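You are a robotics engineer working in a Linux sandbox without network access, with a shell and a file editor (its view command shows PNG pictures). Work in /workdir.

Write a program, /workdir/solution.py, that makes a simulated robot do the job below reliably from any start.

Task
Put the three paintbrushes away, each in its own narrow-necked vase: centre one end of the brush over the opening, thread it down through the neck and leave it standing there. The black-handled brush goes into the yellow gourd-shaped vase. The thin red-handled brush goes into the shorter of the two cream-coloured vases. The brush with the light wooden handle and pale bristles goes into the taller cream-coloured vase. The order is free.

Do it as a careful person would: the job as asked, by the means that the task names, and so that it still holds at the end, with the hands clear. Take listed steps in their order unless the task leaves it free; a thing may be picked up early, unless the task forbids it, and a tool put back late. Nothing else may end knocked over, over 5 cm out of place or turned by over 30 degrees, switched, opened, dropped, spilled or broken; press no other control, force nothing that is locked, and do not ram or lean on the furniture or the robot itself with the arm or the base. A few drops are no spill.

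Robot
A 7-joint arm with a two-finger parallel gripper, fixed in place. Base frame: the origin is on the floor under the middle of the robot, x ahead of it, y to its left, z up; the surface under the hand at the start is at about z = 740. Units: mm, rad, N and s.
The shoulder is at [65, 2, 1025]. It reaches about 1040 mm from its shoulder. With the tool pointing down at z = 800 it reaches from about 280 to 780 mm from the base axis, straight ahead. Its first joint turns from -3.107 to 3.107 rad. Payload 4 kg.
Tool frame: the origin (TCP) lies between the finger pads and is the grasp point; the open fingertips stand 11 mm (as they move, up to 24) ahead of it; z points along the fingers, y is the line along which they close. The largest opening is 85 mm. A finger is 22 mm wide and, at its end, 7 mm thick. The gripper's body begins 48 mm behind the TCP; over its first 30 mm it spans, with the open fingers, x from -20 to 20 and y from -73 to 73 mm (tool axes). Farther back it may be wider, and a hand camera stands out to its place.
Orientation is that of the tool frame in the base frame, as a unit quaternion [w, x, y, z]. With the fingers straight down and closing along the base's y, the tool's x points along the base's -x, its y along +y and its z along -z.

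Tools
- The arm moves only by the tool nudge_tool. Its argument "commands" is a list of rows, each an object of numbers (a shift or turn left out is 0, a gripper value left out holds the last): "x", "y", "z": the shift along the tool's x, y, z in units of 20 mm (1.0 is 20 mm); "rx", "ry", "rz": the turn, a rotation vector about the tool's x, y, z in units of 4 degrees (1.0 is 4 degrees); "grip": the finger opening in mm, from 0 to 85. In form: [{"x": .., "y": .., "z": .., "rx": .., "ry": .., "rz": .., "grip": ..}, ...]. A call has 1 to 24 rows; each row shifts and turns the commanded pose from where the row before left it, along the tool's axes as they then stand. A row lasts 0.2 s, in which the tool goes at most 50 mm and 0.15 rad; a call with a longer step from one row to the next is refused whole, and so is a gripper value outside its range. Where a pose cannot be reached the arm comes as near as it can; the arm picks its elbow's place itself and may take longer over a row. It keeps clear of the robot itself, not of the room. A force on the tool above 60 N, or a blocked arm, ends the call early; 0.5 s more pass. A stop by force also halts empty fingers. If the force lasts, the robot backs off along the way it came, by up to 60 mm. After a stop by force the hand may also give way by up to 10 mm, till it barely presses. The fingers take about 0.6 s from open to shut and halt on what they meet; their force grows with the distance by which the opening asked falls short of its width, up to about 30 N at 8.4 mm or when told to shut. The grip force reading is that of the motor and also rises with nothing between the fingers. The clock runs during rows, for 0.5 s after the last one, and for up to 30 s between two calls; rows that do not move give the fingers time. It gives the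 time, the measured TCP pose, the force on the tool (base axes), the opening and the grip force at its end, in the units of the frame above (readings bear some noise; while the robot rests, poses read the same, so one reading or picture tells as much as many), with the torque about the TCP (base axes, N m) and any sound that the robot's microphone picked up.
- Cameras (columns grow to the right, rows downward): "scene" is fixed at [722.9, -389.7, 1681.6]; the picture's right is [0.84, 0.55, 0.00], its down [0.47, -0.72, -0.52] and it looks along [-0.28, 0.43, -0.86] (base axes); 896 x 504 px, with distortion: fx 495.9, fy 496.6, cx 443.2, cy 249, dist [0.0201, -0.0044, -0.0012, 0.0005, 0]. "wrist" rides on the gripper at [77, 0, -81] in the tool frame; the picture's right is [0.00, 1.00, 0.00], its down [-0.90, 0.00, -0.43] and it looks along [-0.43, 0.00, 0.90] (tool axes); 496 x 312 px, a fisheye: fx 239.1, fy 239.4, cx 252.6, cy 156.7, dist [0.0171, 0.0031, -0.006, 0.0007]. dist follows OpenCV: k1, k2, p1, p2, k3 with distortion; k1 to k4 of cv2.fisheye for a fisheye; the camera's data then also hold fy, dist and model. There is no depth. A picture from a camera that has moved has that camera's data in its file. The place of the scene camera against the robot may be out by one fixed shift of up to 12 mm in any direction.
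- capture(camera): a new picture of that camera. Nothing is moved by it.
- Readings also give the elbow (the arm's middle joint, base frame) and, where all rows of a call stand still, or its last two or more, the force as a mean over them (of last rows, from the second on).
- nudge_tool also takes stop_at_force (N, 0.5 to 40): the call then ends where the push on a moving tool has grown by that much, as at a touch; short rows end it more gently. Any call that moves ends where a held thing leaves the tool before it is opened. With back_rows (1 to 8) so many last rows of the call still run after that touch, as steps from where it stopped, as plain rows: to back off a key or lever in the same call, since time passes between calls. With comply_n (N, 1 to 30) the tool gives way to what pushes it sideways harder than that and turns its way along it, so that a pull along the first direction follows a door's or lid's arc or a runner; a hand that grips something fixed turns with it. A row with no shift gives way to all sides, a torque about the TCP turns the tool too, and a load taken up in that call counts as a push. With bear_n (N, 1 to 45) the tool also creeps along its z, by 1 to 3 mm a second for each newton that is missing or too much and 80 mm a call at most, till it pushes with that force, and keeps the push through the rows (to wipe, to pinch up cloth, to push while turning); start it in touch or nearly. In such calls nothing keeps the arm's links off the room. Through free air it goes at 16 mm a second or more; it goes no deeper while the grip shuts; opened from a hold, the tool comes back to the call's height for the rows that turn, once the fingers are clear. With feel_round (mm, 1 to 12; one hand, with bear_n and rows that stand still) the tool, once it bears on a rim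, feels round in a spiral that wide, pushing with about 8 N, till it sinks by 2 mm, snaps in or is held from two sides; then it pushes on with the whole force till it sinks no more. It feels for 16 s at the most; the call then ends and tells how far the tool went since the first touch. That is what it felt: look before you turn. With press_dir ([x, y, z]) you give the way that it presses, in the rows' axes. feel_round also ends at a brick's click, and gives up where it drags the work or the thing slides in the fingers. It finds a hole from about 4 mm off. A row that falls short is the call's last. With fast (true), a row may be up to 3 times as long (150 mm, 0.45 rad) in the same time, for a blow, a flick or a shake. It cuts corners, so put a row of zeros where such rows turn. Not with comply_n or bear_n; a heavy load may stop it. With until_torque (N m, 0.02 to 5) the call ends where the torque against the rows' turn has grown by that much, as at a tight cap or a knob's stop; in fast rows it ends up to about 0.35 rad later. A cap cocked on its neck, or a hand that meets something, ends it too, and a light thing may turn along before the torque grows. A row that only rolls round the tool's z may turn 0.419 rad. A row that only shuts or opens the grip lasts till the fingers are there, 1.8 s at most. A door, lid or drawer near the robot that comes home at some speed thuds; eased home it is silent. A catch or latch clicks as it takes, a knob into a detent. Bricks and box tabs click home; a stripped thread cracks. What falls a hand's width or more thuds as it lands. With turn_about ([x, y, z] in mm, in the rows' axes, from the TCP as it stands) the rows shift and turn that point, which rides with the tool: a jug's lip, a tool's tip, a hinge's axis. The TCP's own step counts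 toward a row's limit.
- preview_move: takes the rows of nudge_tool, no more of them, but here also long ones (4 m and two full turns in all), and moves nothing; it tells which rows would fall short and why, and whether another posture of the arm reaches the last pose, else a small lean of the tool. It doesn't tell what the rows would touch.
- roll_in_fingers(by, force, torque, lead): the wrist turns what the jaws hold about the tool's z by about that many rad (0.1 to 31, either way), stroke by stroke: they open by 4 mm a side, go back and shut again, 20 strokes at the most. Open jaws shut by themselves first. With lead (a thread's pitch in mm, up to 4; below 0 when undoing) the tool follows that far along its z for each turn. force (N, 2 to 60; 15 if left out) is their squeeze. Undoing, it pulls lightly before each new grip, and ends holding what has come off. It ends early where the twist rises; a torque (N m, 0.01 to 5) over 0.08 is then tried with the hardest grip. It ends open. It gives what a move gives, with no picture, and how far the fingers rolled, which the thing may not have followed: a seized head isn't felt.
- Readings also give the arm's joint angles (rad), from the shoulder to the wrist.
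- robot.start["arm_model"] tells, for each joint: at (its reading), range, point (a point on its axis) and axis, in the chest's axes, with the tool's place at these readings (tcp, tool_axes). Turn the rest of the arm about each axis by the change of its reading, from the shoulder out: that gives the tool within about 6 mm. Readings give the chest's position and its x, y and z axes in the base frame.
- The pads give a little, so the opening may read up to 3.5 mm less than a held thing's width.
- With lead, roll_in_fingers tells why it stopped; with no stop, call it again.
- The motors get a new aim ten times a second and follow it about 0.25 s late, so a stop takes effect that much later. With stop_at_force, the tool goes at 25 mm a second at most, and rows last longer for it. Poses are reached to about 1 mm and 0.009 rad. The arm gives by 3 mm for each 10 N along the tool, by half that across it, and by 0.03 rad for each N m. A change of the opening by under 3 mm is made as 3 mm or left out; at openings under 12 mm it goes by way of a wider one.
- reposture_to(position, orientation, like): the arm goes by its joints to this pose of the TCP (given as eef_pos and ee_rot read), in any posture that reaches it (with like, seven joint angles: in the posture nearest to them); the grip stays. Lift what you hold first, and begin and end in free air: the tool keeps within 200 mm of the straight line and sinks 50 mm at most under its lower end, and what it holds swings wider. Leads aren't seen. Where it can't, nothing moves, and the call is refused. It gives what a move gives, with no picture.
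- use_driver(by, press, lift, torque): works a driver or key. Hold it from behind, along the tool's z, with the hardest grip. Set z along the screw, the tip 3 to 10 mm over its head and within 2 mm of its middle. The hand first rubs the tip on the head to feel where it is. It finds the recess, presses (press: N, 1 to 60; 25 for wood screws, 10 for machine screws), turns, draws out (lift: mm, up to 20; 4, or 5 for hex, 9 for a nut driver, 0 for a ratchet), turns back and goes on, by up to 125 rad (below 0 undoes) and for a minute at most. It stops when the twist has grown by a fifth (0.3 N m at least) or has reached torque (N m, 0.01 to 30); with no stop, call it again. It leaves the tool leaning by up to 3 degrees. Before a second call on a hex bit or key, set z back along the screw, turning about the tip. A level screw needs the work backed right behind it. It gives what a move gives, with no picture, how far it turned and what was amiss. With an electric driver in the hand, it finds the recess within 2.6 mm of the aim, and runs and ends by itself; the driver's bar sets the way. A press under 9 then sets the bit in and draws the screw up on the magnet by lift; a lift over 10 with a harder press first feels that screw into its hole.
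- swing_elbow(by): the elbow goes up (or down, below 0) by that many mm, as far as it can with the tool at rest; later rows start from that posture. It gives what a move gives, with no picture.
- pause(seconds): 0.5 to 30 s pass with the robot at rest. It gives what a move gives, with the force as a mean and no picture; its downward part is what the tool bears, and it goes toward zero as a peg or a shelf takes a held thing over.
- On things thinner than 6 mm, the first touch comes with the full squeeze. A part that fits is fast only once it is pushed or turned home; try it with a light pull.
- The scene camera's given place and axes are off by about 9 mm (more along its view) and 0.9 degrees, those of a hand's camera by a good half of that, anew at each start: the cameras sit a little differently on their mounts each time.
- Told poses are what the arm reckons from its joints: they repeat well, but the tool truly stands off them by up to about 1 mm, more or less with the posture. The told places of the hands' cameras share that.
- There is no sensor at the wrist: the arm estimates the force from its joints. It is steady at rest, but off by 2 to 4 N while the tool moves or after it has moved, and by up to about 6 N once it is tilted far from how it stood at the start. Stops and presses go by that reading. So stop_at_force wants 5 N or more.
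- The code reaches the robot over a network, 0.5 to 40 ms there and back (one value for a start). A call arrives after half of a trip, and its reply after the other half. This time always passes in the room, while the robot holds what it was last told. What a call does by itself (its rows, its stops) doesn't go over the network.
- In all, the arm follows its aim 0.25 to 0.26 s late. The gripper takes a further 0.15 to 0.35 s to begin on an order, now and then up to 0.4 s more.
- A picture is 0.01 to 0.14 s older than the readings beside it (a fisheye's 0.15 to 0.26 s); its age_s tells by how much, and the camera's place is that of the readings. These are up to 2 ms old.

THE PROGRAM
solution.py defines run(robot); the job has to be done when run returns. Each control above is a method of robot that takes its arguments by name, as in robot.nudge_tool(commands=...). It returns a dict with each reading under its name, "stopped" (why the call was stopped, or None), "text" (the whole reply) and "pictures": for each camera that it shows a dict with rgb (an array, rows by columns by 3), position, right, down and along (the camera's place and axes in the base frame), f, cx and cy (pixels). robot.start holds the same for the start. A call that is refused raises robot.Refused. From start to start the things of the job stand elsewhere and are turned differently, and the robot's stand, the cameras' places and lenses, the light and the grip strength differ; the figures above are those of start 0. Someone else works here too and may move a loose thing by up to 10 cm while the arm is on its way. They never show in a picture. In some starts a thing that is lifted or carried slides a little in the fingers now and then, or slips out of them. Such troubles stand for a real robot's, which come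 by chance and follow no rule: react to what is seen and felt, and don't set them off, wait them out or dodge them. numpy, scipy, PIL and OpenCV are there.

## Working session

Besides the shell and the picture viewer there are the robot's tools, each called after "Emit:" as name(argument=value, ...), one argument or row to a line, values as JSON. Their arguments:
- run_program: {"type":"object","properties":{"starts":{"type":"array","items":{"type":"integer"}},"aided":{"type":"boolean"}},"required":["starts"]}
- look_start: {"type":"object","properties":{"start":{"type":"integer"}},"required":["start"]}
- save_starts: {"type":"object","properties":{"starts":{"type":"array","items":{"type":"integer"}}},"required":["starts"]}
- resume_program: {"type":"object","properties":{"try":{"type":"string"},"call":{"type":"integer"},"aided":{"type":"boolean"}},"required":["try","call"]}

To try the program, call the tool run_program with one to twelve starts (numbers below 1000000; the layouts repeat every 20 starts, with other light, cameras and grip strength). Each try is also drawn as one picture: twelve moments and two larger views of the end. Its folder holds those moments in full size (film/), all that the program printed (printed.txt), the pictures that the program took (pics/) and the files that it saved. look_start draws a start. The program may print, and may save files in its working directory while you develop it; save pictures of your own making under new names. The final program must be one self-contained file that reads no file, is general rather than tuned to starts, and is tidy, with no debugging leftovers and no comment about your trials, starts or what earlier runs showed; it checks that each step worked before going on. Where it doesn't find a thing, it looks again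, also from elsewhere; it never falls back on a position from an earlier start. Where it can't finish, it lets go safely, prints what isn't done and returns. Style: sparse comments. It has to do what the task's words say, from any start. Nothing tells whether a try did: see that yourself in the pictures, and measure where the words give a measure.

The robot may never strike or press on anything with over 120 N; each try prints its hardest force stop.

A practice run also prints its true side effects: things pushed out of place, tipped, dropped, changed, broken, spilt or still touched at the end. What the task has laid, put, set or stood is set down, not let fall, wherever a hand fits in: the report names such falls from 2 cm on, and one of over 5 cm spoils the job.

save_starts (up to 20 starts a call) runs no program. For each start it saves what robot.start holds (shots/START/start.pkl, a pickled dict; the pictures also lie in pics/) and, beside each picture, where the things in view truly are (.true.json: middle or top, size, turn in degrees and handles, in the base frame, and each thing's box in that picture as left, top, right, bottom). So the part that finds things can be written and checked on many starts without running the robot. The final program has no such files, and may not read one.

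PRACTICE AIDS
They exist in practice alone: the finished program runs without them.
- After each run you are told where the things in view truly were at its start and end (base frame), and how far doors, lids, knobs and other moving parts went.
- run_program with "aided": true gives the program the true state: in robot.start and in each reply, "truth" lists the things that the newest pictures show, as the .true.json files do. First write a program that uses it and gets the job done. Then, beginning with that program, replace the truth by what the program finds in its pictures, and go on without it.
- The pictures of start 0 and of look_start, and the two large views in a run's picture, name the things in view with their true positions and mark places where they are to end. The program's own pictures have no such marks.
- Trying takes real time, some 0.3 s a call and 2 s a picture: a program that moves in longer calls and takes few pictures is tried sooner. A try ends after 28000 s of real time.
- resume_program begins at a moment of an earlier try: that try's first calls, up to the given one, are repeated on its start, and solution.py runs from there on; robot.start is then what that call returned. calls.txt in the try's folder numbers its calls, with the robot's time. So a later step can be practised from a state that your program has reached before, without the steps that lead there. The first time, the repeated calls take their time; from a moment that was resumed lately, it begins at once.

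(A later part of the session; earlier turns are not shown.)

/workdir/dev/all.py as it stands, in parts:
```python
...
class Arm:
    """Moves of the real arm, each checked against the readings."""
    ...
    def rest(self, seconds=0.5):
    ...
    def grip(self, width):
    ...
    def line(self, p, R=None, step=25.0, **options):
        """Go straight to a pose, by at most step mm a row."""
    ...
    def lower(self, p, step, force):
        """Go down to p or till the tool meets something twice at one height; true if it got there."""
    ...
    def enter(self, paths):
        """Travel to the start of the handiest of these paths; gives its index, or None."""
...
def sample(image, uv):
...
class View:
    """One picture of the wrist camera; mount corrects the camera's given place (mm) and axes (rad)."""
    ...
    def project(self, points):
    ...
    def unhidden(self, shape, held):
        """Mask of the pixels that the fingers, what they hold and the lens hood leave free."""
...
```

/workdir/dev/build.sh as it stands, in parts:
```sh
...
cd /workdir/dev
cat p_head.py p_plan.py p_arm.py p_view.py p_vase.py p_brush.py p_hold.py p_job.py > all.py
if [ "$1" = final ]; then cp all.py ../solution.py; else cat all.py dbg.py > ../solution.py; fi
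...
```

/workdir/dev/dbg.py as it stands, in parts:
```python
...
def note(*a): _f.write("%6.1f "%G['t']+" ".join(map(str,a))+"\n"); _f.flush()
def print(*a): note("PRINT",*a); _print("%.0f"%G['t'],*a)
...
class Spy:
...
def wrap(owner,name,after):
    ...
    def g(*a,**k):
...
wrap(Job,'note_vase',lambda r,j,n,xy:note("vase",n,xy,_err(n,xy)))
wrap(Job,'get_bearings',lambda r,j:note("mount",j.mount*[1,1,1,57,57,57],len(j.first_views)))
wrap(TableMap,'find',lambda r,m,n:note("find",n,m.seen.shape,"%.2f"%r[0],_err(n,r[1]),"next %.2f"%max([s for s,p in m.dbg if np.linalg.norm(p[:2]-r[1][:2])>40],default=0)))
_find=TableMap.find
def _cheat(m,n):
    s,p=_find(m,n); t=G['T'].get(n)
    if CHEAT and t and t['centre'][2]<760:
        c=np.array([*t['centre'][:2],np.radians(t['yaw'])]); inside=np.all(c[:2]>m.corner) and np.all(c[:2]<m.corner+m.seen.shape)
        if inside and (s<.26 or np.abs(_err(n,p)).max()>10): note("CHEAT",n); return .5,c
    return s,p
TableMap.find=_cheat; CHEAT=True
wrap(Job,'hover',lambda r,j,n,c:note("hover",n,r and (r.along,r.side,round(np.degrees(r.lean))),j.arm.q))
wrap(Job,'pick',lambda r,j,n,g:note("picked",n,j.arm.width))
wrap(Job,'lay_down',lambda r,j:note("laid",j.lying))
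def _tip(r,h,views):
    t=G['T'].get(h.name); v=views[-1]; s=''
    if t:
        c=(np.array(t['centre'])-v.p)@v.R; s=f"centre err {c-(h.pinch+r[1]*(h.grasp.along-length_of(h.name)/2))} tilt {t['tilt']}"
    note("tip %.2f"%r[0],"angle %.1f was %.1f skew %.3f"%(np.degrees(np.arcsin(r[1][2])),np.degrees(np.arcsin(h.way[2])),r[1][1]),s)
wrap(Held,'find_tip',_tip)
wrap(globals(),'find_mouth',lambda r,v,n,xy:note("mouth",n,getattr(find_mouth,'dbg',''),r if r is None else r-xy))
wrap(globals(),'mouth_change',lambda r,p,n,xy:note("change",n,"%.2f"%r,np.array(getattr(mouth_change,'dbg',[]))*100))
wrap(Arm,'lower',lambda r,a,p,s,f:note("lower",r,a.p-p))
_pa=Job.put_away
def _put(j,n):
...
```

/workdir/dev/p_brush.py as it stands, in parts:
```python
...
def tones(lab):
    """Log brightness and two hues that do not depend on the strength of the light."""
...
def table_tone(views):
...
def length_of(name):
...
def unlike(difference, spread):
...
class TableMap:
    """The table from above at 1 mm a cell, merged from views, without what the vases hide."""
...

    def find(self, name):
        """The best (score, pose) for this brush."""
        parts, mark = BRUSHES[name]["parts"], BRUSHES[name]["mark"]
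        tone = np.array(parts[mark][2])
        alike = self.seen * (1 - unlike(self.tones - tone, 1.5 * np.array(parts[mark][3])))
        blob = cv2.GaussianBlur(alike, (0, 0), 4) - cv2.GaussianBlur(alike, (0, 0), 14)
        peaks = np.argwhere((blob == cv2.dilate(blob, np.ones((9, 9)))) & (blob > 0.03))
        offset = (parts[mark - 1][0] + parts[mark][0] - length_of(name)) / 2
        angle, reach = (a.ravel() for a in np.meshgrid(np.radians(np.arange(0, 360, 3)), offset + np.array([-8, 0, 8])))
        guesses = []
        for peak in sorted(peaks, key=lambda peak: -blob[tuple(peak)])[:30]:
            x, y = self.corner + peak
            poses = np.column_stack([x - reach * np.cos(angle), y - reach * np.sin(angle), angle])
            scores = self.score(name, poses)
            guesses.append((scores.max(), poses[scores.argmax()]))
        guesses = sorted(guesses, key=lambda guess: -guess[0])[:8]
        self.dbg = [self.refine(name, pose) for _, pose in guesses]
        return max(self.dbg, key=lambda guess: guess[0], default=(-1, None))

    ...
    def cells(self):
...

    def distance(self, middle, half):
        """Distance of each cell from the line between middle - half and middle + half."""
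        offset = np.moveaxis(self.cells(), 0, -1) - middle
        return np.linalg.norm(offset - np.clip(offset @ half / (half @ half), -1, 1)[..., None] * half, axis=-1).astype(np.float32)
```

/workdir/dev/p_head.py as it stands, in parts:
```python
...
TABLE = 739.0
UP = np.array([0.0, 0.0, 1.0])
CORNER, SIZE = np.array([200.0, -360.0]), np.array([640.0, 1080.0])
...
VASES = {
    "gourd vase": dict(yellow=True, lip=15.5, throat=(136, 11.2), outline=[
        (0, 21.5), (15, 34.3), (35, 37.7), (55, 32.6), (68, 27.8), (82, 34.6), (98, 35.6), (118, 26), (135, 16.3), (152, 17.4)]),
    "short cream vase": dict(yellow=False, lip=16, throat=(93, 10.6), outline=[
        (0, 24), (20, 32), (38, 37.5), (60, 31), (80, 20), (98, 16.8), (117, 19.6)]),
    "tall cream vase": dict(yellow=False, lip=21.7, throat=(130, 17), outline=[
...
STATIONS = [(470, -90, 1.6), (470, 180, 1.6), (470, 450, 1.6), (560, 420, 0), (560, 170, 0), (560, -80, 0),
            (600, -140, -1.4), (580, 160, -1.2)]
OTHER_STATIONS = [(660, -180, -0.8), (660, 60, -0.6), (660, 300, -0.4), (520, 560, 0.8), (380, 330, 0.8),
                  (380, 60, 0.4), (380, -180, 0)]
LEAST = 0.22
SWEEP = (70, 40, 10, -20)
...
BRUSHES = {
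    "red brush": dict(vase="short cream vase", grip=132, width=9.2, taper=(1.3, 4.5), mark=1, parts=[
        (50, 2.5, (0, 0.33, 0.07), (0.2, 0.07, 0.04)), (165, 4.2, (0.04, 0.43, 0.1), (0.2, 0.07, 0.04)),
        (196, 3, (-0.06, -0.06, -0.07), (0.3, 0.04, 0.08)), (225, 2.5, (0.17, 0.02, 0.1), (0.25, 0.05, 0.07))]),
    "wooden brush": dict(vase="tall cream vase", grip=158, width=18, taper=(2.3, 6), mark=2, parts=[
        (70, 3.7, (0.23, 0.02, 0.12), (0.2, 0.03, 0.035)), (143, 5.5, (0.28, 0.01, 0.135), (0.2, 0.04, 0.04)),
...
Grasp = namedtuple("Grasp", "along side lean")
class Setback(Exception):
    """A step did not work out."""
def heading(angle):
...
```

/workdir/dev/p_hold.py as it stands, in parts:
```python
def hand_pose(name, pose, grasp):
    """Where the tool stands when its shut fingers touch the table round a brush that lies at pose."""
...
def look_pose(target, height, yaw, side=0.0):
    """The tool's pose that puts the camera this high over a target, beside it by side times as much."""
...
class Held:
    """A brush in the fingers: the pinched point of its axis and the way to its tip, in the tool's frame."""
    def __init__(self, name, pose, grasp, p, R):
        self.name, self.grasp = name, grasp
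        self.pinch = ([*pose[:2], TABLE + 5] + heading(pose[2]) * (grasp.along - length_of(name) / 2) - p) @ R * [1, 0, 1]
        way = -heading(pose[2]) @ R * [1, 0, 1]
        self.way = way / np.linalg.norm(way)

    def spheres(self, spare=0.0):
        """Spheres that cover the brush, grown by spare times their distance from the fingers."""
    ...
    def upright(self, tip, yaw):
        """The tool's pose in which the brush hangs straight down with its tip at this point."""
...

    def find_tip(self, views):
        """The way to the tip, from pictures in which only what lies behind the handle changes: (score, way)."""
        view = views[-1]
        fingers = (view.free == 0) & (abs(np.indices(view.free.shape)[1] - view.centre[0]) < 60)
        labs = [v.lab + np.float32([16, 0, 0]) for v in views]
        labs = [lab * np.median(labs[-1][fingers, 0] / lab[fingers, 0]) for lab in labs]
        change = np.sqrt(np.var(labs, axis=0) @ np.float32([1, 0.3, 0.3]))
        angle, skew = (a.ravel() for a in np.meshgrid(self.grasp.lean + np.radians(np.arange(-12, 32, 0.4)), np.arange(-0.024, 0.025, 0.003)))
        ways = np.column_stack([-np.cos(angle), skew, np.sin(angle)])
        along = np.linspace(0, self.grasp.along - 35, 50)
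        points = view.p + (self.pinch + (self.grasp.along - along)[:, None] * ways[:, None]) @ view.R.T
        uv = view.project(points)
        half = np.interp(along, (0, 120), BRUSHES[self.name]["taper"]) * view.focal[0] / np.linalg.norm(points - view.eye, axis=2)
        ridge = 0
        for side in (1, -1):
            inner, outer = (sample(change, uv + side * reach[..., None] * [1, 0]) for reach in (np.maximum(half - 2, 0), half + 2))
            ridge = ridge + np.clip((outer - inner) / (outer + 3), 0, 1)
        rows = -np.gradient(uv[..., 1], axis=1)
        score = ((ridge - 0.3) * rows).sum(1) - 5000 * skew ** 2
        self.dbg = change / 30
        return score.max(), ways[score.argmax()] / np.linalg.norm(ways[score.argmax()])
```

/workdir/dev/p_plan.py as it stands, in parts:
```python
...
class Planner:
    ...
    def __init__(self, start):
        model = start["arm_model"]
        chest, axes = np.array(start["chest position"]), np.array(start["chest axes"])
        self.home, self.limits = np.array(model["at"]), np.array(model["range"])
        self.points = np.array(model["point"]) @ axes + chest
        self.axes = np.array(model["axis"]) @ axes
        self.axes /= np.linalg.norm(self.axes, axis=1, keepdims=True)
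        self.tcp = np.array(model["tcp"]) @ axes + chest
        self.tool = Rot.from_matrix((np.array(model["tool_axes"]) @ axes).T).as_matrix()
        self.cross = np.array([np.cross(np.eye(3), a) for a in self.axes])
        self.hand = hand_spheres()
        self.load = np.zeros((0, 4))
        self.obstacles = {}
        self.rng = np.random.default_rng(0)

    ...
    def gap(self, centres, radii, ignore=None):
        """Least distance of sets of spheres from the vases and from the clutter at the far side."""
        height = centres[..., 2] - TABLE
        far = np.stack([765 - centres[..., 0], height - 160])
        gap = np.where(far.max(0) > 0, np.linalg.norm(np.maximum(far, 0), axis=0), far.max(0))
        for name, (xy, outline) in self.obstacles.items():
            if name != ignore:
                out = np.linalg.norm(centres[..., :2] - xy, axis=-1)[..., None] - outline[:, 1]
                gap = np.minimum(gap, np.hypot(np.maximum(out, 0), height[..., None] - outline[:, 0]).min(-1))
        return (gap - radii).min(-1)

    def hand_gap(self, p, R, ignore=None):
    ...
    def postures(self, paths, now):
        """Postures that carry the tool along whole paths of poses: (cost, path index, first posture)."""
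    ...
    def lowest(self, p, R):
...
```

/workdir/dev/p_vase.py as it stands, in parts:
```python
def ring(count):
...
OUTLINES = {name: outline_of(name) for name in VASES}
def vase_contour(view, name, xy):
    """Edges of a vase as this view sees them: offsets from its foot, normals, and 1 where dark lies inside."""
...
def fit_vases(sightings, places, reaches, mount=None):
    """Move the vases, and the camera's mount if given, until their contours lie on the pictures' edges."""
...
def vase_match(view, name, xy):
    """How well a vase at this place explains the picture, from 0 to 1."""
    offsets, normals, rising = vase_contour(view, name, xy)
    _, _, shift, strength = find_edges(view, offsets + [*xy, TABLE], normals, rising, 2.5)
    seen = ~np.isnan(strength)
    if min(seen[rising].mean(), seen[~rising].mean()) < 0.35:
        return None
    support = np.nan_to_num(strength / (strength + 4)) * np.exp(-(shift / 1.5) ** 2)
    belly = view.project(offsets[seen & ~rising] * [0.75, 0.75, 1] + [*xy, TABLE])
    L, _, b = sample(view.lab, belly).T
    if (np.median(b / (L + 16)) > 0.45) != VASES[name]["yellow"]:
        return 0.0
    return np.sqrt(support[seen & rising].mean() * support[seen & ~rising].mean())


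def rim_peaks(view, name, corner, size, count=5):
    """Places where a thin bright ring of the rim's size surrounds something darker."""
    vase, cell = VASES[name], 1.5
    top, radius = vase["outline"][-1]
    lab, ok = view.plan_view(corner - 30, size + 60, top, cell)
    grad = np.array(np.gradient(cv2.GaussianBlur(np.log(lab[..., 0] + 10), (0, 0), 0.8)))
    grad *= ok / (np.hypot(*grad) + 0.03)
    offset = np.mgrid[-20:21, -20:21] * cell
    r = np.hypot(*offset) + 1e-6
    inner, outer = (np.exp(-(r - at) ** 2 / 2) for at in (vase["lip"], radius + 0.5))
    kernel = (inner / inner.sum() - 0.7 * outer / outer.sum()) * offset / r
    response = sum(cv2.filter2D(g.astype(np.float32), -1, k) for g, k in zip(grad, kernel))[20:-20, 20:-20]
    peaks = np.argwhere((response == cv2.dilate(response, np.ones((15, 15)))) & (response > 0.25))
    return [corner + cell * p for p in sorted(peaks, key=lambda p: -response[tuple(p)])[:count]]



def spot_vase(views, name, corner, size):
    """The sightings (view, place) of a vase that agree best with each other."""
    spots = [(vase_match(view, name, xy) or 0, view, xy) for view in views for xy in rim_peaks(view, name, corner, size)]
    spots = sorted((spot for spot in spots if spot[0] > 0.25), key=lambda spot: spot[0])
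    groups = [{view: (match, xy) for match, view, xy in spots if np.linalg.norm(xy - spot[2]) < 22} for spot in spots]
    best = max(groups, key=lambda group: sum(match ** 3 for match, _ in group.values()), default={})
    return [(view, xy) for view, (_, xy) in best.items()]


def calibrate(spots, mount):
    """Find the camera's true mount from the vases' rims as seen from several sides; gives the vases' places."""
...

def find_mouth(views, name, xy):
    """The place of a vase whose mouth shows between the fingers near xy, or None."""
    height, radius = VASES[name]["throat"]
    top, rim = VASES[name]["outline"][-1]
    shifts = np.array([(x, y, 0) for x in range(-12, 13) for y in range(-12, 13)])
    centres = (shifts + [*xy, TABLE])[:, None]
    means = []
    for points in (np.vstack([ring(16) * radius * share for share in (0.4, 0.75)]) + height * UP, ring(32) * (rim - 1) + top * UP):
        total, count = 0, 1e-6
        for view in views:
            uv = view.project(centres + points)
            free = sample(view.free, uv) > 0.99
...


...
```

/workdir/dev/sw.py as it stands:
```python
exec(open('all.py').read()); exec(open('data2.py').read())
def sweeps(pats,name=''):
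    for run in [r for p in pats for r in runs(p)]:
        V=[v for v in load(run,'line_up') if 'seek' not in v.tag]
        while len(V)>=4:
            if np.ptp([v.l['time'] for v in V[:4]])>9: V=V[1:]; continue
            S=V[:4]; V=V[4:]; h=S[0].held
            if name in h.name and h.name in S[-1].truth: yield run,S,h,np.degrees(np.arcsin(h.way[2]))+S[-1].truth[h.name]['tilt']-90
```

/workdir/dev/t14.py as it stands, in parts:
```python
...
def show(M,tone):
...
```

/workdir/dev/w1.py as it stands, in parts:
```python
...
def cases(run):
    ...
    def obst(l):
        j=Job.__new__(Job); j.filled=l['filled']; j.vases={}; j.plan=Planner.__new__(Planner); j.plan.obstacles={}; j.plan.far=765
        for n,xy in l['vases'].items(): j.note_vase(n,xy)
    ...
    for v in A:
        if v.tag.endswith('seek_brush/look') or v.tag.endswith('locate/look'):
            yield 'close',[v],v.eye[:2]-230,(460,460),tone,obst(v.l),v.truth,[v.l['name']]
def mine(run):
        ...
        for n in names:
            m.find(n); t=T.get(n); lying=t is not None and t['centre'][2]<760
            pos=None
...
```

```bash
cd /workdir/dev; mkdir -p old7; cp p_*.py dbg.py old7/; python - <<'E'
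s=open('p_hold.py').read()
a=s.index('    def find_tip')
s=s[:a]+'''    def find_tip(self, views):
        """The way to the tip, from pictures with different things behind the handle; None if it does not show."""
        view, brush = views[-1], BRUSHES[self.name]
        open_to_view = view.unhidden(view.free.shape, ())
        angle, skew = (a.ravel() for a in np.meshgrid(self.grasp.lean + np.radians(np.arange(-16, 32, 0.4)), np.arange(-8, 9) * 0.003))
        ways = np.column_stack([-np.cos(angle), skew, np.sin(angle)])
        along = np.linspace(0, self.grasp.along - 35, 50)
        points = view.p + (self.pinch + (self.grasp.along - along)[:, None] * ways[:, None]) @ view.R.T
        uv = view.project(points)
        half = np.interp(along, (0, 120), brush["taper"]) * view.focal[0] / np.linalg.norm(points - view.eye, axis=2)
        flanks = [uv + side * (half[..., None] + 2.2) * [1, 0] for side in (1, -1)]
        if "hue" in brush:
            colour = np.mean([v.lab @ np.float32(brush["hue"]) for v in views], 0)
            ridge = sum(np.clip((sample(colour, uv) - sample(colour, flank)) / 10, 0, 0.5) for flank in flanks)
        else:
            # The handle stays as it is while all that lies behind it changes.
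            fingers = (open_to_view == 0) & (abs(np.indices(view.free.shape)[1] - view.centre[0]) < 60)
            labs = [v.lab + np.float32([16, 0, 0]) for v in views]
            labs = [lab * np.median(labs[-1][fingers, 0] / lab[fingers, 0]) for lab in labs]
            change, ridge = np.sqrt(np.var(labs, axis=0) @ np.float32([1, 0.3, 0.3])), 0
            for side, flank in zip((1, -1), flanks):
                inner, outer = sample(change, uv + side * np.maximum(half - 2, 0)[..., None] * [1, 0]), sample(change, flank)
                ridge = ridge + np.clip((outer - inner) / (outer + 3), 0, 1)
        score = ((ridge - 0.3) * -np.gradient(uv[..., 1], axis=1)).sum(1) - 4000 * skew ** 2
        way = ways[score.argmax()] / np.linalg.norm(ways[score.argmax()])
        tip = view.project(view.p + view.R @ (self.pinch + self.grasp.along * way * [1, 0, 1]))
        self.dbg = score.max(), way, sample(open_to_view, tip + np.array([[-1, 0], [1, 0]])).min()
        return way if score.max() > 8 and sample(open_to_view, tip + np.array([[-1, 0], [1, 0]])).min() > 0.5 else None

    def head_marks(self, view, ways):
        """The edges that cross the brush's head, for each way it may lie."""
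        out = np.arange(6, length_of(self.name) - self.grasp.along + 3, 0.25)
        tone = cv2.GaussianBlur(tones(view.lab), (0, 0), sigmaX=3, sigmaY=1)
        edges = unlike(np.gradient(tone, axis=0), np.float32([0.12, 0.02, 0.03]))
        marks = sample(edges, view.project(view.p + (self.pinch - out[:, None] * ways[:, None]) @ view.R.T))
        marks -= marks.mean(1, keepdims=True)
        return marks / (np.linalg.norm(marks, axis=1, keepdims=True) + 1e-9)

    def follow(self, way, before, after):
        """The way to the tip in a later picture, as the head shows it, given the way in an earlier one."""
        ways = Rot.from_rotvec(np.radians(np.arange(-60, 61) / 4)[:, None] * [0, 1, 0]).apply(way)
        alike = self.head_marks(after, ways) @ self.head_marks(before, way[None])[0]
        self.dbg2 = alike.max(), alike[60], (alike.argmax() - 60) / 4
        return ways[alike.argmax()] if alike.max() > alike[60] + 0.25 else way
'''
s=s.replace("        self.way = way / np.linalg.norm(way)\n","        self.way = self.first_way = way / np.linalg.norm(way)\n        self.first_view, self.tries = None, 0\n")
open('p_hold.py','w').write(s)

h=open('p_head.py').read()
h=h.replace('taper=(1.3, 4.5), mark=1,','taper=(1.3, 4.5), hue=(0, 1, -0.5), mark=1,')
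h=h.replace("SWEEP =","YAWS = np.arange(8) * np.pi / 4\nSWEEP =")
open('p_head.py','w').write(h)

p=open('p_plan.py').read()
p=p.replace("self.obstacles = {}\n","self.obstacles, self.far_side = {}, 765.0\n").replace("765 - centres[..., 0], height - 160","self.far_side - centres[..., 0], height - 150")
open('p_plan.py','w').write(p)

v=open('p_vase.py').read()
v=v.replace('''    belly = view.project(offsets[seen & ~rising] * [0.75, 0.75, 1] + [*xy, TABLE])
    L, _, b = sample(view.lab, belly).T
    if (np.median(b / (L + 16)) > 0.45) != VASES[name]["yellow"]:
        return 0.0
    return np.sqrt(support[seen & rising].mean() * support[seen & ~rising].mean())
''','''    return np.sqrt(support[seen & rising].mean() * support[seen & ~rising].mean())


def colour_fits(view, name, xy):
    offsets, _, rising = vase_contour(view, name, xy)
    belly = view.project(offsets[~rising] * [0.75, 0.75, 1] + [*xy, TABLE])
    hues = tones(sample(view.lab, belly))[sample(view.free, belly) > 0.99, 2]
    return len(hues) > 0 and (np.median(hues) > 0.45) == VASES[name]["yellow"]
''')
v=v.replace('''"""How well a vase at this place explains the picture, from 0 to 1."""''','''"""How well a vase at this place explains the picture, from 0 to 1; None if too little of it is in view."""''')
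v=v.replace("if spot[0] > 0.25), key=","if spot[0] > 0.25 and colour_fits(spot[1], name, spot[2])), key=").replace("[:count]]\n\n\n\ndef","[:count]]\n\n\ndef")
a=v.index('def find_mouth')
v=v[:a]+'''def mouth_shows(view, name, xy):
    """Whether a bright rim round a dark throat shows between the fingers, where the vase should be."""
    height, radius = VASES[name]["throat"]
    top, rim = VASES[name]["outline"][-1]
    centres = np.array([(*(xy + np.array(shift) - 4), TABLE) for shift in np.ndindex(9, 9)])[:, None]
    means = []
    for points in (np.vstack([ring(16) * radius * share for share in (0.4, 0.75)]) + height * UP, ring(32) * (rim - 1) + top * UP):
        uv = view.project(centres + points)
        free = sample(view.free, uv) > 0.99
        means.append((tones(sample(view.lab, uv))[..., 0] * free).sum(1) / np.where(free.sum(1) > 2, free.sum(1), np.nan))
    contrast = np.nan_to_num(means[1] - means[0])
    mouth_shows.dbg = contrast.max()
    return contrast.max() > 0.3


def mouth_change(name, before, after, xy):
    """The share of a vase's mouth that looks different in a later picture from the same place."""
    top, rim = VASES[name]["outline"][-1]
    points = np.vstack([ring(40) * radius for radius in np.arange(4, rim + 1, 2)]) + (TABLE + top) * UP
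    now = fit_vases([(after, name)], {name: xy}, (8, 4, 2))[name]
    mouth_change.dbg = now - xy, vase_match(after, name, now)
    if (vase_match(after, name, now) or 0) < 0.3:
        return 0.0
    old, new = (tones(sample(view.lab, view.project(points + [*place, 0]))) for view, place in ((before, xy), (after, now)))
    return np.mean(unlike(new - old - np.median(new - old, 0), np.array([0.15, 0.05, 0.06])) > 0.5)
'''
open('p_vase.py','w').write(v)

b=open('p_brush.py').read()
b=b.replace('''    def find(self, name):
        """The best (score, pose) for this brush."""''','''    def find(self, name, lying):
        """The best (score, pose) for this brush, away from the others that are known to lie about."""''')
b=b.replace("& (blob > 0.03))","& (blob > 0.03) & (self.distance(name, lying) > 12))")
a=b.index('    def distance')
b=b[:a]+'''    def distance(self, name, lying):
        """Distance of each cell from the brushes other than this one."""
        least = np.full(self.seen.shape, np.inf, np.float32)
        for other, pose in lying.items():
            if other != name:
                offset, half = np.moveaxis(self.cells(), 0, -1) - pose[:2], heading(pose[2])[:2] * length_of(other) / 2
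                offset -= np.clip(offset @ half / (half @ half), -1, 1)[..., None] * half
                least = np.minimum(least, np.linalg.norm(offset, axis=-1), dtype=np.float32)
        return least
'''
open('p_brush.py','w').write(b)
E
cat > p_job.py <<'E'


def near(pose, other, distance):
    return np.linalg.norm(pose[:2] - other[:2]) < distance and np.cos(pose[2] - other[2]) > 0.99


def head_grasps(name):
    """Grasps from which the brush can be threaded, the best first."""
    return [Grasp(BRUSHES[name]["grip"], 1, np.radians(lean)) for lean in (22, 17, 28)]


def other_grasps(name):
    """Sets of grasps that serve to move the brush, those near its balance point first."""
    return [[Grasp(length_of(name) * share, side, np.radians(lean)) for share in shares for side in (1, -1) for lean in leans]
            for shares in ((0.6,), (0.5, 0.7), (0.38, 0.8), (0.25, 0.88), (0.13,)) for leans in ((0, 12, -12), (25, -25))]


class Job:
    def __init__(self, robot):
        self.arm = Arm(robot)
        self.plan = self.arm.plan
        self.mount = np.zeros(6)
        self.vases, self.lying, self.filled, self.missed = {}, {}, set(), []
        self.tone = self.map = self.held = None

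    def picture(self):
        arm = self.arm
        arm.rest()
        picture = arm.robot.capture(camera="wrist")["pictures"]["wrist"]
        return View(picture, arm.p, arm.R, arm.width, self.mount, self.held.spheres() if self.held else ())

    def look(self, xy, height, yaws=YAWS, side=0.0):
        """A picture from over a point of the table, or None if the hand cannot get there."""
        poses = [look_pose(np.array([*xy, TABLE]), height, yaw, side) for yaw in yaws]
        if self.arm.enter([[pose] for pose in poses if self.plan.hand_gap(*pose) > 15]) is None:
            return None
        return self.picture()

    def inspect(self, xy, height, side=0.0):
        """Look at a place, and follow up any vase in view that is not where it was."""
        view = self.look(xy, height, side=side)
        for name, place in list(self.vases.items()) if view else ():
            match = vase_match(view, name, place)
            if match is not None and match < 0.3:
                self.seek_vase(name)
        return view

    def survey(self, stations):
        return [view for x, y, yaw in stations if (view := self.look((x, y), 450, yaw + np.array([0, 0.3, -0.3])))]

    def note_vase(self, name, xy):
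        outline = OUTLINES[name]
        if name in self.filled:
            top, end = outline[-1, 0], next(length_of(b) for b in BRUSHES if BRUSHES[b]["vase"] == name) + 10
            outline = np.vstack([outline, [(h, 20 + (h - top) / 4) for h in np.arange(top + 4, end, 4)]])
        self.vases[name], self.plan.obstacles[name] = xy, (xy, outline)
        self.plan.far_side = max(self.plan.far_side, xy[0] + 50)

    def get_bearings(self):
        """Find the vases, the camera's true mount and the brushes."""
        views = []
        for stations in (STATIONS, OTHER_STATIONS):
            views += self.survey(stations)
            spots = {name: spots for name in VASES if (spots := spot_vase(views, name, CORNER, SIZE))}
            for name, xy in (calibrate(spots, self.mount) if spots else {}).items():
                if sum((vase_match(view, name, xy) or 0) > 0.45 for view in views) >= 2:
                    self.note_vase(name, xy)
            if len(self.vases) == len(VASES):
                break
        else:
            print("Not all vases were found.")
        if not views:
            raise Setback("the table could not be looked at")
        self.tone = table_tone(views)
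        self.find_brushes(views)

    def find_brushes(self, views):
        self.map, self.lying = TableMap(views, CORNER, SIZE, self.tone, self.plan.obstacles), {}
        for name in self.left():
            score, pose = self.map.find(name, self.lying)
            if score > LEAST:
                self.lying[name] = pose

    def left(self):
        return [name for name in BRUSHES if BRUSHES[name]["vase"] not in self.filled]

    def locate(self, name):
        """See a brush from above; if it is not where it was, look from the sides, then all over the table."""
        self.arm.grip(85)
        for stations in ((), STATIONS, OTHER_STATIONS):
            if views := self.survey(stations):
                self.find_brushes(views)
            last, views = self.lying.pop(name, None), []
            for side in () if last is None else (0, 0.5, -0.5):
                views += filter(None, [self.inspect(last[:2], 330, side)])
                if views:
                    score, pose = TableMap(views, last[:2] - 230, (460, 460), self.tone, self.plan.obstacles).find(name, self.lying)
                    if score > LEAST and (side < 0 or near(pose, last, 12)):
                        self.lying[name], self.plan.far_side = pose, max(self.plan.far_side, pose[0] + 80)
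                        return True
        return False

    def seek_vase(self, name):
        """Find a vase again that is not where it was."""
        xy, views = self.vases[name], []
        for side in (0.4, -0.4, 0.2, -0.2):
            views += filter(None, [self.look(xy, 470, side=side)])
            spots = spot_vase(views, name, xy - 160, np.array([320, 320]))
            if len(spots) >= 2:
                place = fit_vases([(view, name) for view, _ in spots], {name: spots[0][1]}, (4, 3, 2))[name]
                if max(vase_match(view, name, place) or 0 for view, _ in spots) > 0.42:
                    return self.note_vase(name, place)

    def face(self, name):
        """A picture that shows the vase where it is known to be."""
        for side in (0.3, -0.3, 0.2, -0.2):
            view = self.inspect(self.vases[name], 450, side)
            if view and (vase_match(view, name, self.vases[name]) or 0) > 0.35:
                self.note_vase(name, fit_vases([(view, name)], {name: self.vases[name]}, (4, 2))[name])
                return view
        raise Setback(f"the {name} was not found")

    def pick_paths(self, name, pose, grasps, margin):
        """The grasps that keep the hand clear, each with its path down to the table."""
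        options = []
        for grasp in grasps:
            p, R = hand_pose(name, pose, grasp)
            path = [(p + UP * height, R) for height in (190, 130, 90, 60, 30, 0)]
            if min(self.plan.hand_gap(*step) for step in path) > margin:
                options.append((grasp, path))
        return options

    def hover(self, name):
        """Go over the brush, ready for the best grasp that can be made and has not failed twice; gives it."""
        pose = self.lying[name]
        missed = np.array([grasp.along for other, grasp in self.missed if near(pose, other, 12)])
        choices = [([grasp], 8) for grasp in head_grasps(name)]
        choices += [(grasps, margin) for grasps in other_grasps(name) for margin in (20, 6)]
        for grasps, margin in choices + [(grasps, 0) for grasps in other_grasps(name)]:
            options = self.pick_paths(name, pose, [g for g in grasps if np.sum(abs(missed - g.along) < 18) < 2], margin)
            index = self.arm.enter([path for _, path in options])
            if index is not None:
                return options[index][0]
        raise Setback("the hand cannot get at it")

    def pick(self, name, grasp):
        """Take up the brush over which the hand hovers."""
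        arm, pose, width = self.arm, self.lying[name], BRUSHES[name]["width"]
        p, R = hand_pose(name, pose, grasp)
        self.missed.append((pose, grasp))
        arm.grip(width + 18)
        if not arm.line(p + UP * 25, R):
            raise Setback("the hand did not get down to it")
        arm.line(p + UP * 5, R, step=4, stop_at_force=8)
        touched = not arm.line(p - UP * 5, step=0.8, stop_at_force=6) and arm.p[2] > p[2] - 3
        if arm.p[2] > p[2] + 3:
            raise Setback("the fingers met something above the table")
        arm.line(arm.p + UP * 1.2 if touched else p)
        held = Held(name, pose, grasp, arm.p, arm.R)
        arm.grip(0)
        if not (width - 2 if grasp in head_grasps(name) else 3.3) < arm.width < width + 2:
            arm.grip(max(arm.width + 8, width + 18))
            raise Setback("the fingers did not shut on it")
        self.missed.pop()
        self.held, arm.holding, self.plan.load = held, True, held.spheres(0.12)
        held.first_view = self.picture()
        arm.line(arm.p + UP * 20, step=8)
        arm.line(p + UP * 190, R)

    def let_go(self, width):
        self.held, self.arm.holding, self.plan.load = None, False, np.zeros((0, 4))
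        self.arm.grip(width)

    def free_spots(self, name):
        """Poses on bare table, the roomiest first."""
        room = np.minimum(self.map.room(), self.map.distance(name, self.lying))
        poses = np.array([(x, y, yaw) for x in range(440, 620, 30) for y in range(-100, 440, 30) for yaw in np.arange(12) * np.pi / 6])
        ways = np.column_stack([np.cos(poses[:, 2]), np.sin(poses[:, 2])])
        points = poses[:, None, :2] + np.linspace(-0.5, 0.5, 21)[:, None] * length_of(name) * ways[:, None]
        least = sample(room, (points - CORNER)[..., ::-1]).min(1)
        return [poses[i] for i in np.argsort(-least) if least[i] > 15]

    def laying_paths(self):
        """Ways to lay the held brush where it can be taken by its head, as (pose, path)."""
        name, load, options = self.held.name, self.plan.load, []
        self.plan.load = np.zeros((0, 4))
        for pose in self.free_spots(name):
            again = self.pick_paths(name, pose, head_grasps(name)[:1], 25)
            down = self.pick_paths(name, pose, [self.held.grasp], 25) if again else []
            if down and self.plan.postures([again[0][1]], self.arm.q):
                options.append((pose, down[0][1]))
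                if len(options) == 12:
                    break
        self.plan.load = load
        return options

    def lay_down(self):
        """Lay the held brush on bare table, or else where it came from."""
        arm, name = self.arm, self.held.name
        options = self.laying_paths()
        if options:
            known = dict(self.vases)
            self.inspect(np.mean([pose[:2] for pose, _ in options], 0), 450)
            if any(self.vases[vase] is not xy for vase, xy in known.items()):
                options = self.laying_paths()
        index = arm.enter([path for _, path in options])
        if index is None:
            p, R = hand_pose(name, self.lying[name], self.held.grasp)
            if arm.enter([[(p + UP * height, R) for height in (190, 90, 0)]]) is None:
                raise Setback("no place to lay it down was reached")
        else:
            self.lying[name], (p, R) = options[index][0], options[index][1][-1]
        arm.line(p + UP * 30, R)
        arm.lower(p + UP * 1.5, 2, 8)
        self.let_go(arm.width + 14)
        arm.line(arm.p + UP * 130)

    def mouth(self, vase):
        return np.array([*self.vases[vase], TABLE + OUTLINES[vase][-1, 0]])

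    def depth(self, vase):
        """How far under the rim the tip goes: to the floor, or till the fingers are just over the rim."""
        return min(OUTLINES[vase][-1, 0] - 6, self.held.grasp.along - 20)

    def line_up(self, vase):
        """Pass over the vase with the brush upright and see how it hangs; gives the hand's yaw and the last picture."""
        arm, held, mouth = self.arm, self.held, self.mouth(vase)
        for _ in range(4):
            options = []
            for yaw in np.radians(np.arange(0, 360, 15)):
                sweep = [held.upright(mouth + 35 * UP - back * heading(yaw), yaw) for back in SWEEP]
                down = [held.upright(mouth - depth * UP, yaw) for depth in np.linspace(0, self.depth(vase), 4)]
                p, R = down[-1]
                away = [(p - 50 * R[:, 2] + height * UP, R) for height in (20, 150)]
                if min(self.plan.hand_gap(*step, vase) for step in sweep + down + away[1:]) > 8:
                    options.append((yaw, sweep + down + away))
            index = arm.enter([path for _, path in options])
            if index is None:
                raise Setback(f"the hand cannot get over the {vase}")
            (yaw, path), views = options[index], []
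            for step in path[:len(SWEEP)]:
                arm.line(*step)
                views.append(self.picture())
            way = held.find_tip(views)
            if way is None:
                way = held.follow(held.first_way, held.first_view, views[-1])
            swung, held.way = np.linalg.norm(way - held.way), way
            self.plan.load = held.spheres(0.12)
            if swung < 0.07:
                return yaw, views[-1]
        raise Setback("it could not be lined up")

    def thread(self, vase):
        """Lower the held brush through the neck, let it go and see that it stands there."""
        arm, held = self.arm, self.held
        held.tries += 1
        empty = self.face(vase)
        yaw, lined_up = self.line_up(vase)
        over, R = held.upright(self.mouth(vase) + 30 * UP, yaw)
        arm.line(over, R)
        arm.line(over, R)
        try:
            self.descend(vase, over, lined_up)
        except Setback:
            arm.line(over, R, step=10)
            raise
        arm.holding = False
        arm.grip(arm.width + 8)
        self.let_go(60)
        self.lying[held.name] = np.array([*self.vases[vase], yaw])
        self.filled.add(vase)
        self.note_vase(vase, self.vases[vase])
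        arm.line(arm.p - 50 * R[:, 2] + 20 * UP, step=10)
        arm.line(arm.p + 130 * UP)
        if arm.enter([[(empty.p, empty.R)]]) is not None and mouth_change(vase, empty, self.picture(), self.vases[vase]) < 0.18:
            self.filled.remove(vase)
            raise Setback(f"it does not show in the {vase}")
        del self.lying[held.name]

    def descend(self, vase, over, lined_up):
        """Go down from 30 mm over the rim, with a look as soon as the tip is in."""
        arm, held = self.arm, self.held
        entered = arm.lower(over - 35 * UP, 5, 8)
        view = self.picture()
        if not mouth_shows(view, vase, self.vases[vase]):
            raise Setback(f"the {vase} is not under it")
        if held.follow(held.way, lined_up, view) is not held.way:
            raise Setback("it slid in the fingers")
        goal = over - (30 + self.depth(vase)) * UP
        if entered and arm.lower((arm.p + goal) / 2, 5, 8):
            arm.lower(goal, 5, 8)
        if arm.p[2] > goal[2] + 22:
            raise Setback("it did not go down the neck")

    def rise(self):
        low = self.plan.lowest(self.arm.p, self.arm.R)
        if low < TABLE + 130:
            self.arm.line(self.arm.p + UP * (TABLE + 130 - low), step=15)

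    def put_away(self, name):
        """Try till the brush is in its vase or cannot be found; it does not stay in the hand."""
        for attempt in range(11, -1, -1):
            try:
                self.rise()
                if self.held is None:
                    if attempt < 2 or not self.locate(name):
                        return
                    self.pick(name, self.hover(name))
                if self.held.grasp in head_grasps(name) and self.held.tries < 3 and attempt >= 2:
                    return self.thread(BRUSHES[name]["vase"])
                self.lay_down()
            except Setback as setback:
                print(f"{name}: {setback}")
                if self.held and not self.arm.holding:
                    self.lying[name] = np.array([*self.arm.p[:2], 0])
                    self.let_go(40)

    def crowding(self, name):
        if name not in self.lying:
            return np.inf
        return self.plan.hand_gap(*hand_pose(name, self.lying[name], head_grasps(name)[0]))

    def work(self):
        self.get_bearings()
        for _ in range(2):
            for name in sorted(self.left(), key=self.crowding):
                if BRUSHES[name]["vase"] in self.vases:
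                    self.put_away(name)
                if self.held:
                    raise Setback(f"the {name} could not be put down")


def run(robot):
    job = Job(robot)
    try:
        job.work()
        job.rise()
    except (Setback, robot.Refused) as trouble:
        print(f"Stopped: {trouble}")
    for name in job.left():
        print(f"Not done: the {name} is not in the {BRUSHES[name]['vase']}.")
E
python - <<'E'
d=open('dbg.py').read()
d=d.replace(",len(j.first_views))",")").replace("lambda r,m,n:note(\"find\"","lambda r,m,n,l:note(\"find\"").replace("def _cheat(m,n):\n    s,p=_find(m,n)","def _cheat(m,n,l):\n    s,p=_find(m,n,l)").replace("s<.26 or","s<LEAST or")
d=d.replace("lambda r,j,n,c:note(\"hover\"","lambda r,j,n:note(\"hover\"")
a=d.index("def _tip"); b=d.index("wrap(Arm,'lower'")
d=d[:a]+'''def _tip(r,h,views):
    t=G['T'].get(h.name); s,w,clear=h.dbg; ang=lambda w:np.degrees(np.arcsin(w[2]))
    note("tip %.1f clear %.1f"%(s,clear),"angle %.1f was %.1f skew %.3f"%(ang(w),ang(h.way),w[1]),"true %.1f"%(ang(h.way)+t['tilt']-90) if t else '','HIDDEN' if r is None else '')
    h.follow(h.first_way,h.first_view,views[-1])
wrap(Held,'find_tip',_tip)
wrap(Held,'follow',lambda r,h,w,a,b:note("follow %.2f %.2f %.1f"%h.dbg2))
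wrap(globals(),'mouth_shows',lambda r,v,n,xy:note("mouth",n,"%.2f"%mouth_shows.dbg))
wrap(globals(),'mouth_change',lambda r,n,a,b,xy:note("change",n,"%.2f"%r,mouth_change.dbg))
wrap(Job,'seek_vase',lambda r,j,n:note("sought",n))
'''+d[b:]
open('dbg.py','w').write(d)
w=open('w1.py').read().replace("m.find(n);","m.find(n,{k:np.array([*T[k]['centre'][:2],np.radians(T[k]['yaw'])]) for k in list(BRUSHES)[:list(BRUSHES).index(n)] if k in T and T[k]['centre'][2]<760});").replace("j.plan.far=765","j.plan.far_side=765").replace("v.tag.endswith('locate/look')","v.tag.endswith('locate/inspect/look')")
open('w1.py','w').write(w)
E
./build.sh; cat > v6.py <<'E'
exec(open('sw.py').read())
E_={}
for run,S,h,true in sweeps(['006*','007*']):
    w=h.find_tip(S); s,way,c=h.dbg; e=np.degrees(np.arcsin(way[2]))-true
    if w is None or abs(e)>2.2 or s<15: print(run,h.name,'%.0f'%S[0].l['time'],'score %.1f err %.1f skew %.3f clear %.1f'%(s,e,way[1],c))
    if w is not None: E_.setdefault(h.name,[]).append(e)
for n,e in E_.items(): print(n,len(e),np.mean(e).round(2),np.std(e).round(2))
E
python v6.py
```

```text
1059 all.py
006_start1 red brush 131 score 27.2 err 2.1 skew 0.000 clear 0.5
006_start1 red brush 187 score 26.2 err 2.6 skew 0.000 clear 1.0
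007_start21 black brush 64 score 26.6 err -1.2 skew -0.006 clear 0.0
007_start21 red brush 120 score 18.1 err 1.4 skew -0.021 clear 0.0
007_start21 red brush 129 score 15.2 err -1.0 skew -0.024 clear 0.0
007_start21 wooden brush 213 score 47.3 err -2.7 skew 0.000 clear 1.0
007_start28 red brush 197 score 27.2 err 2.2 skew 0.003 clear 1.0
black brush 16 -0.07 0.7
red brush 32 0.95 0.78
wooden brush 15 -0.56 0.75
```

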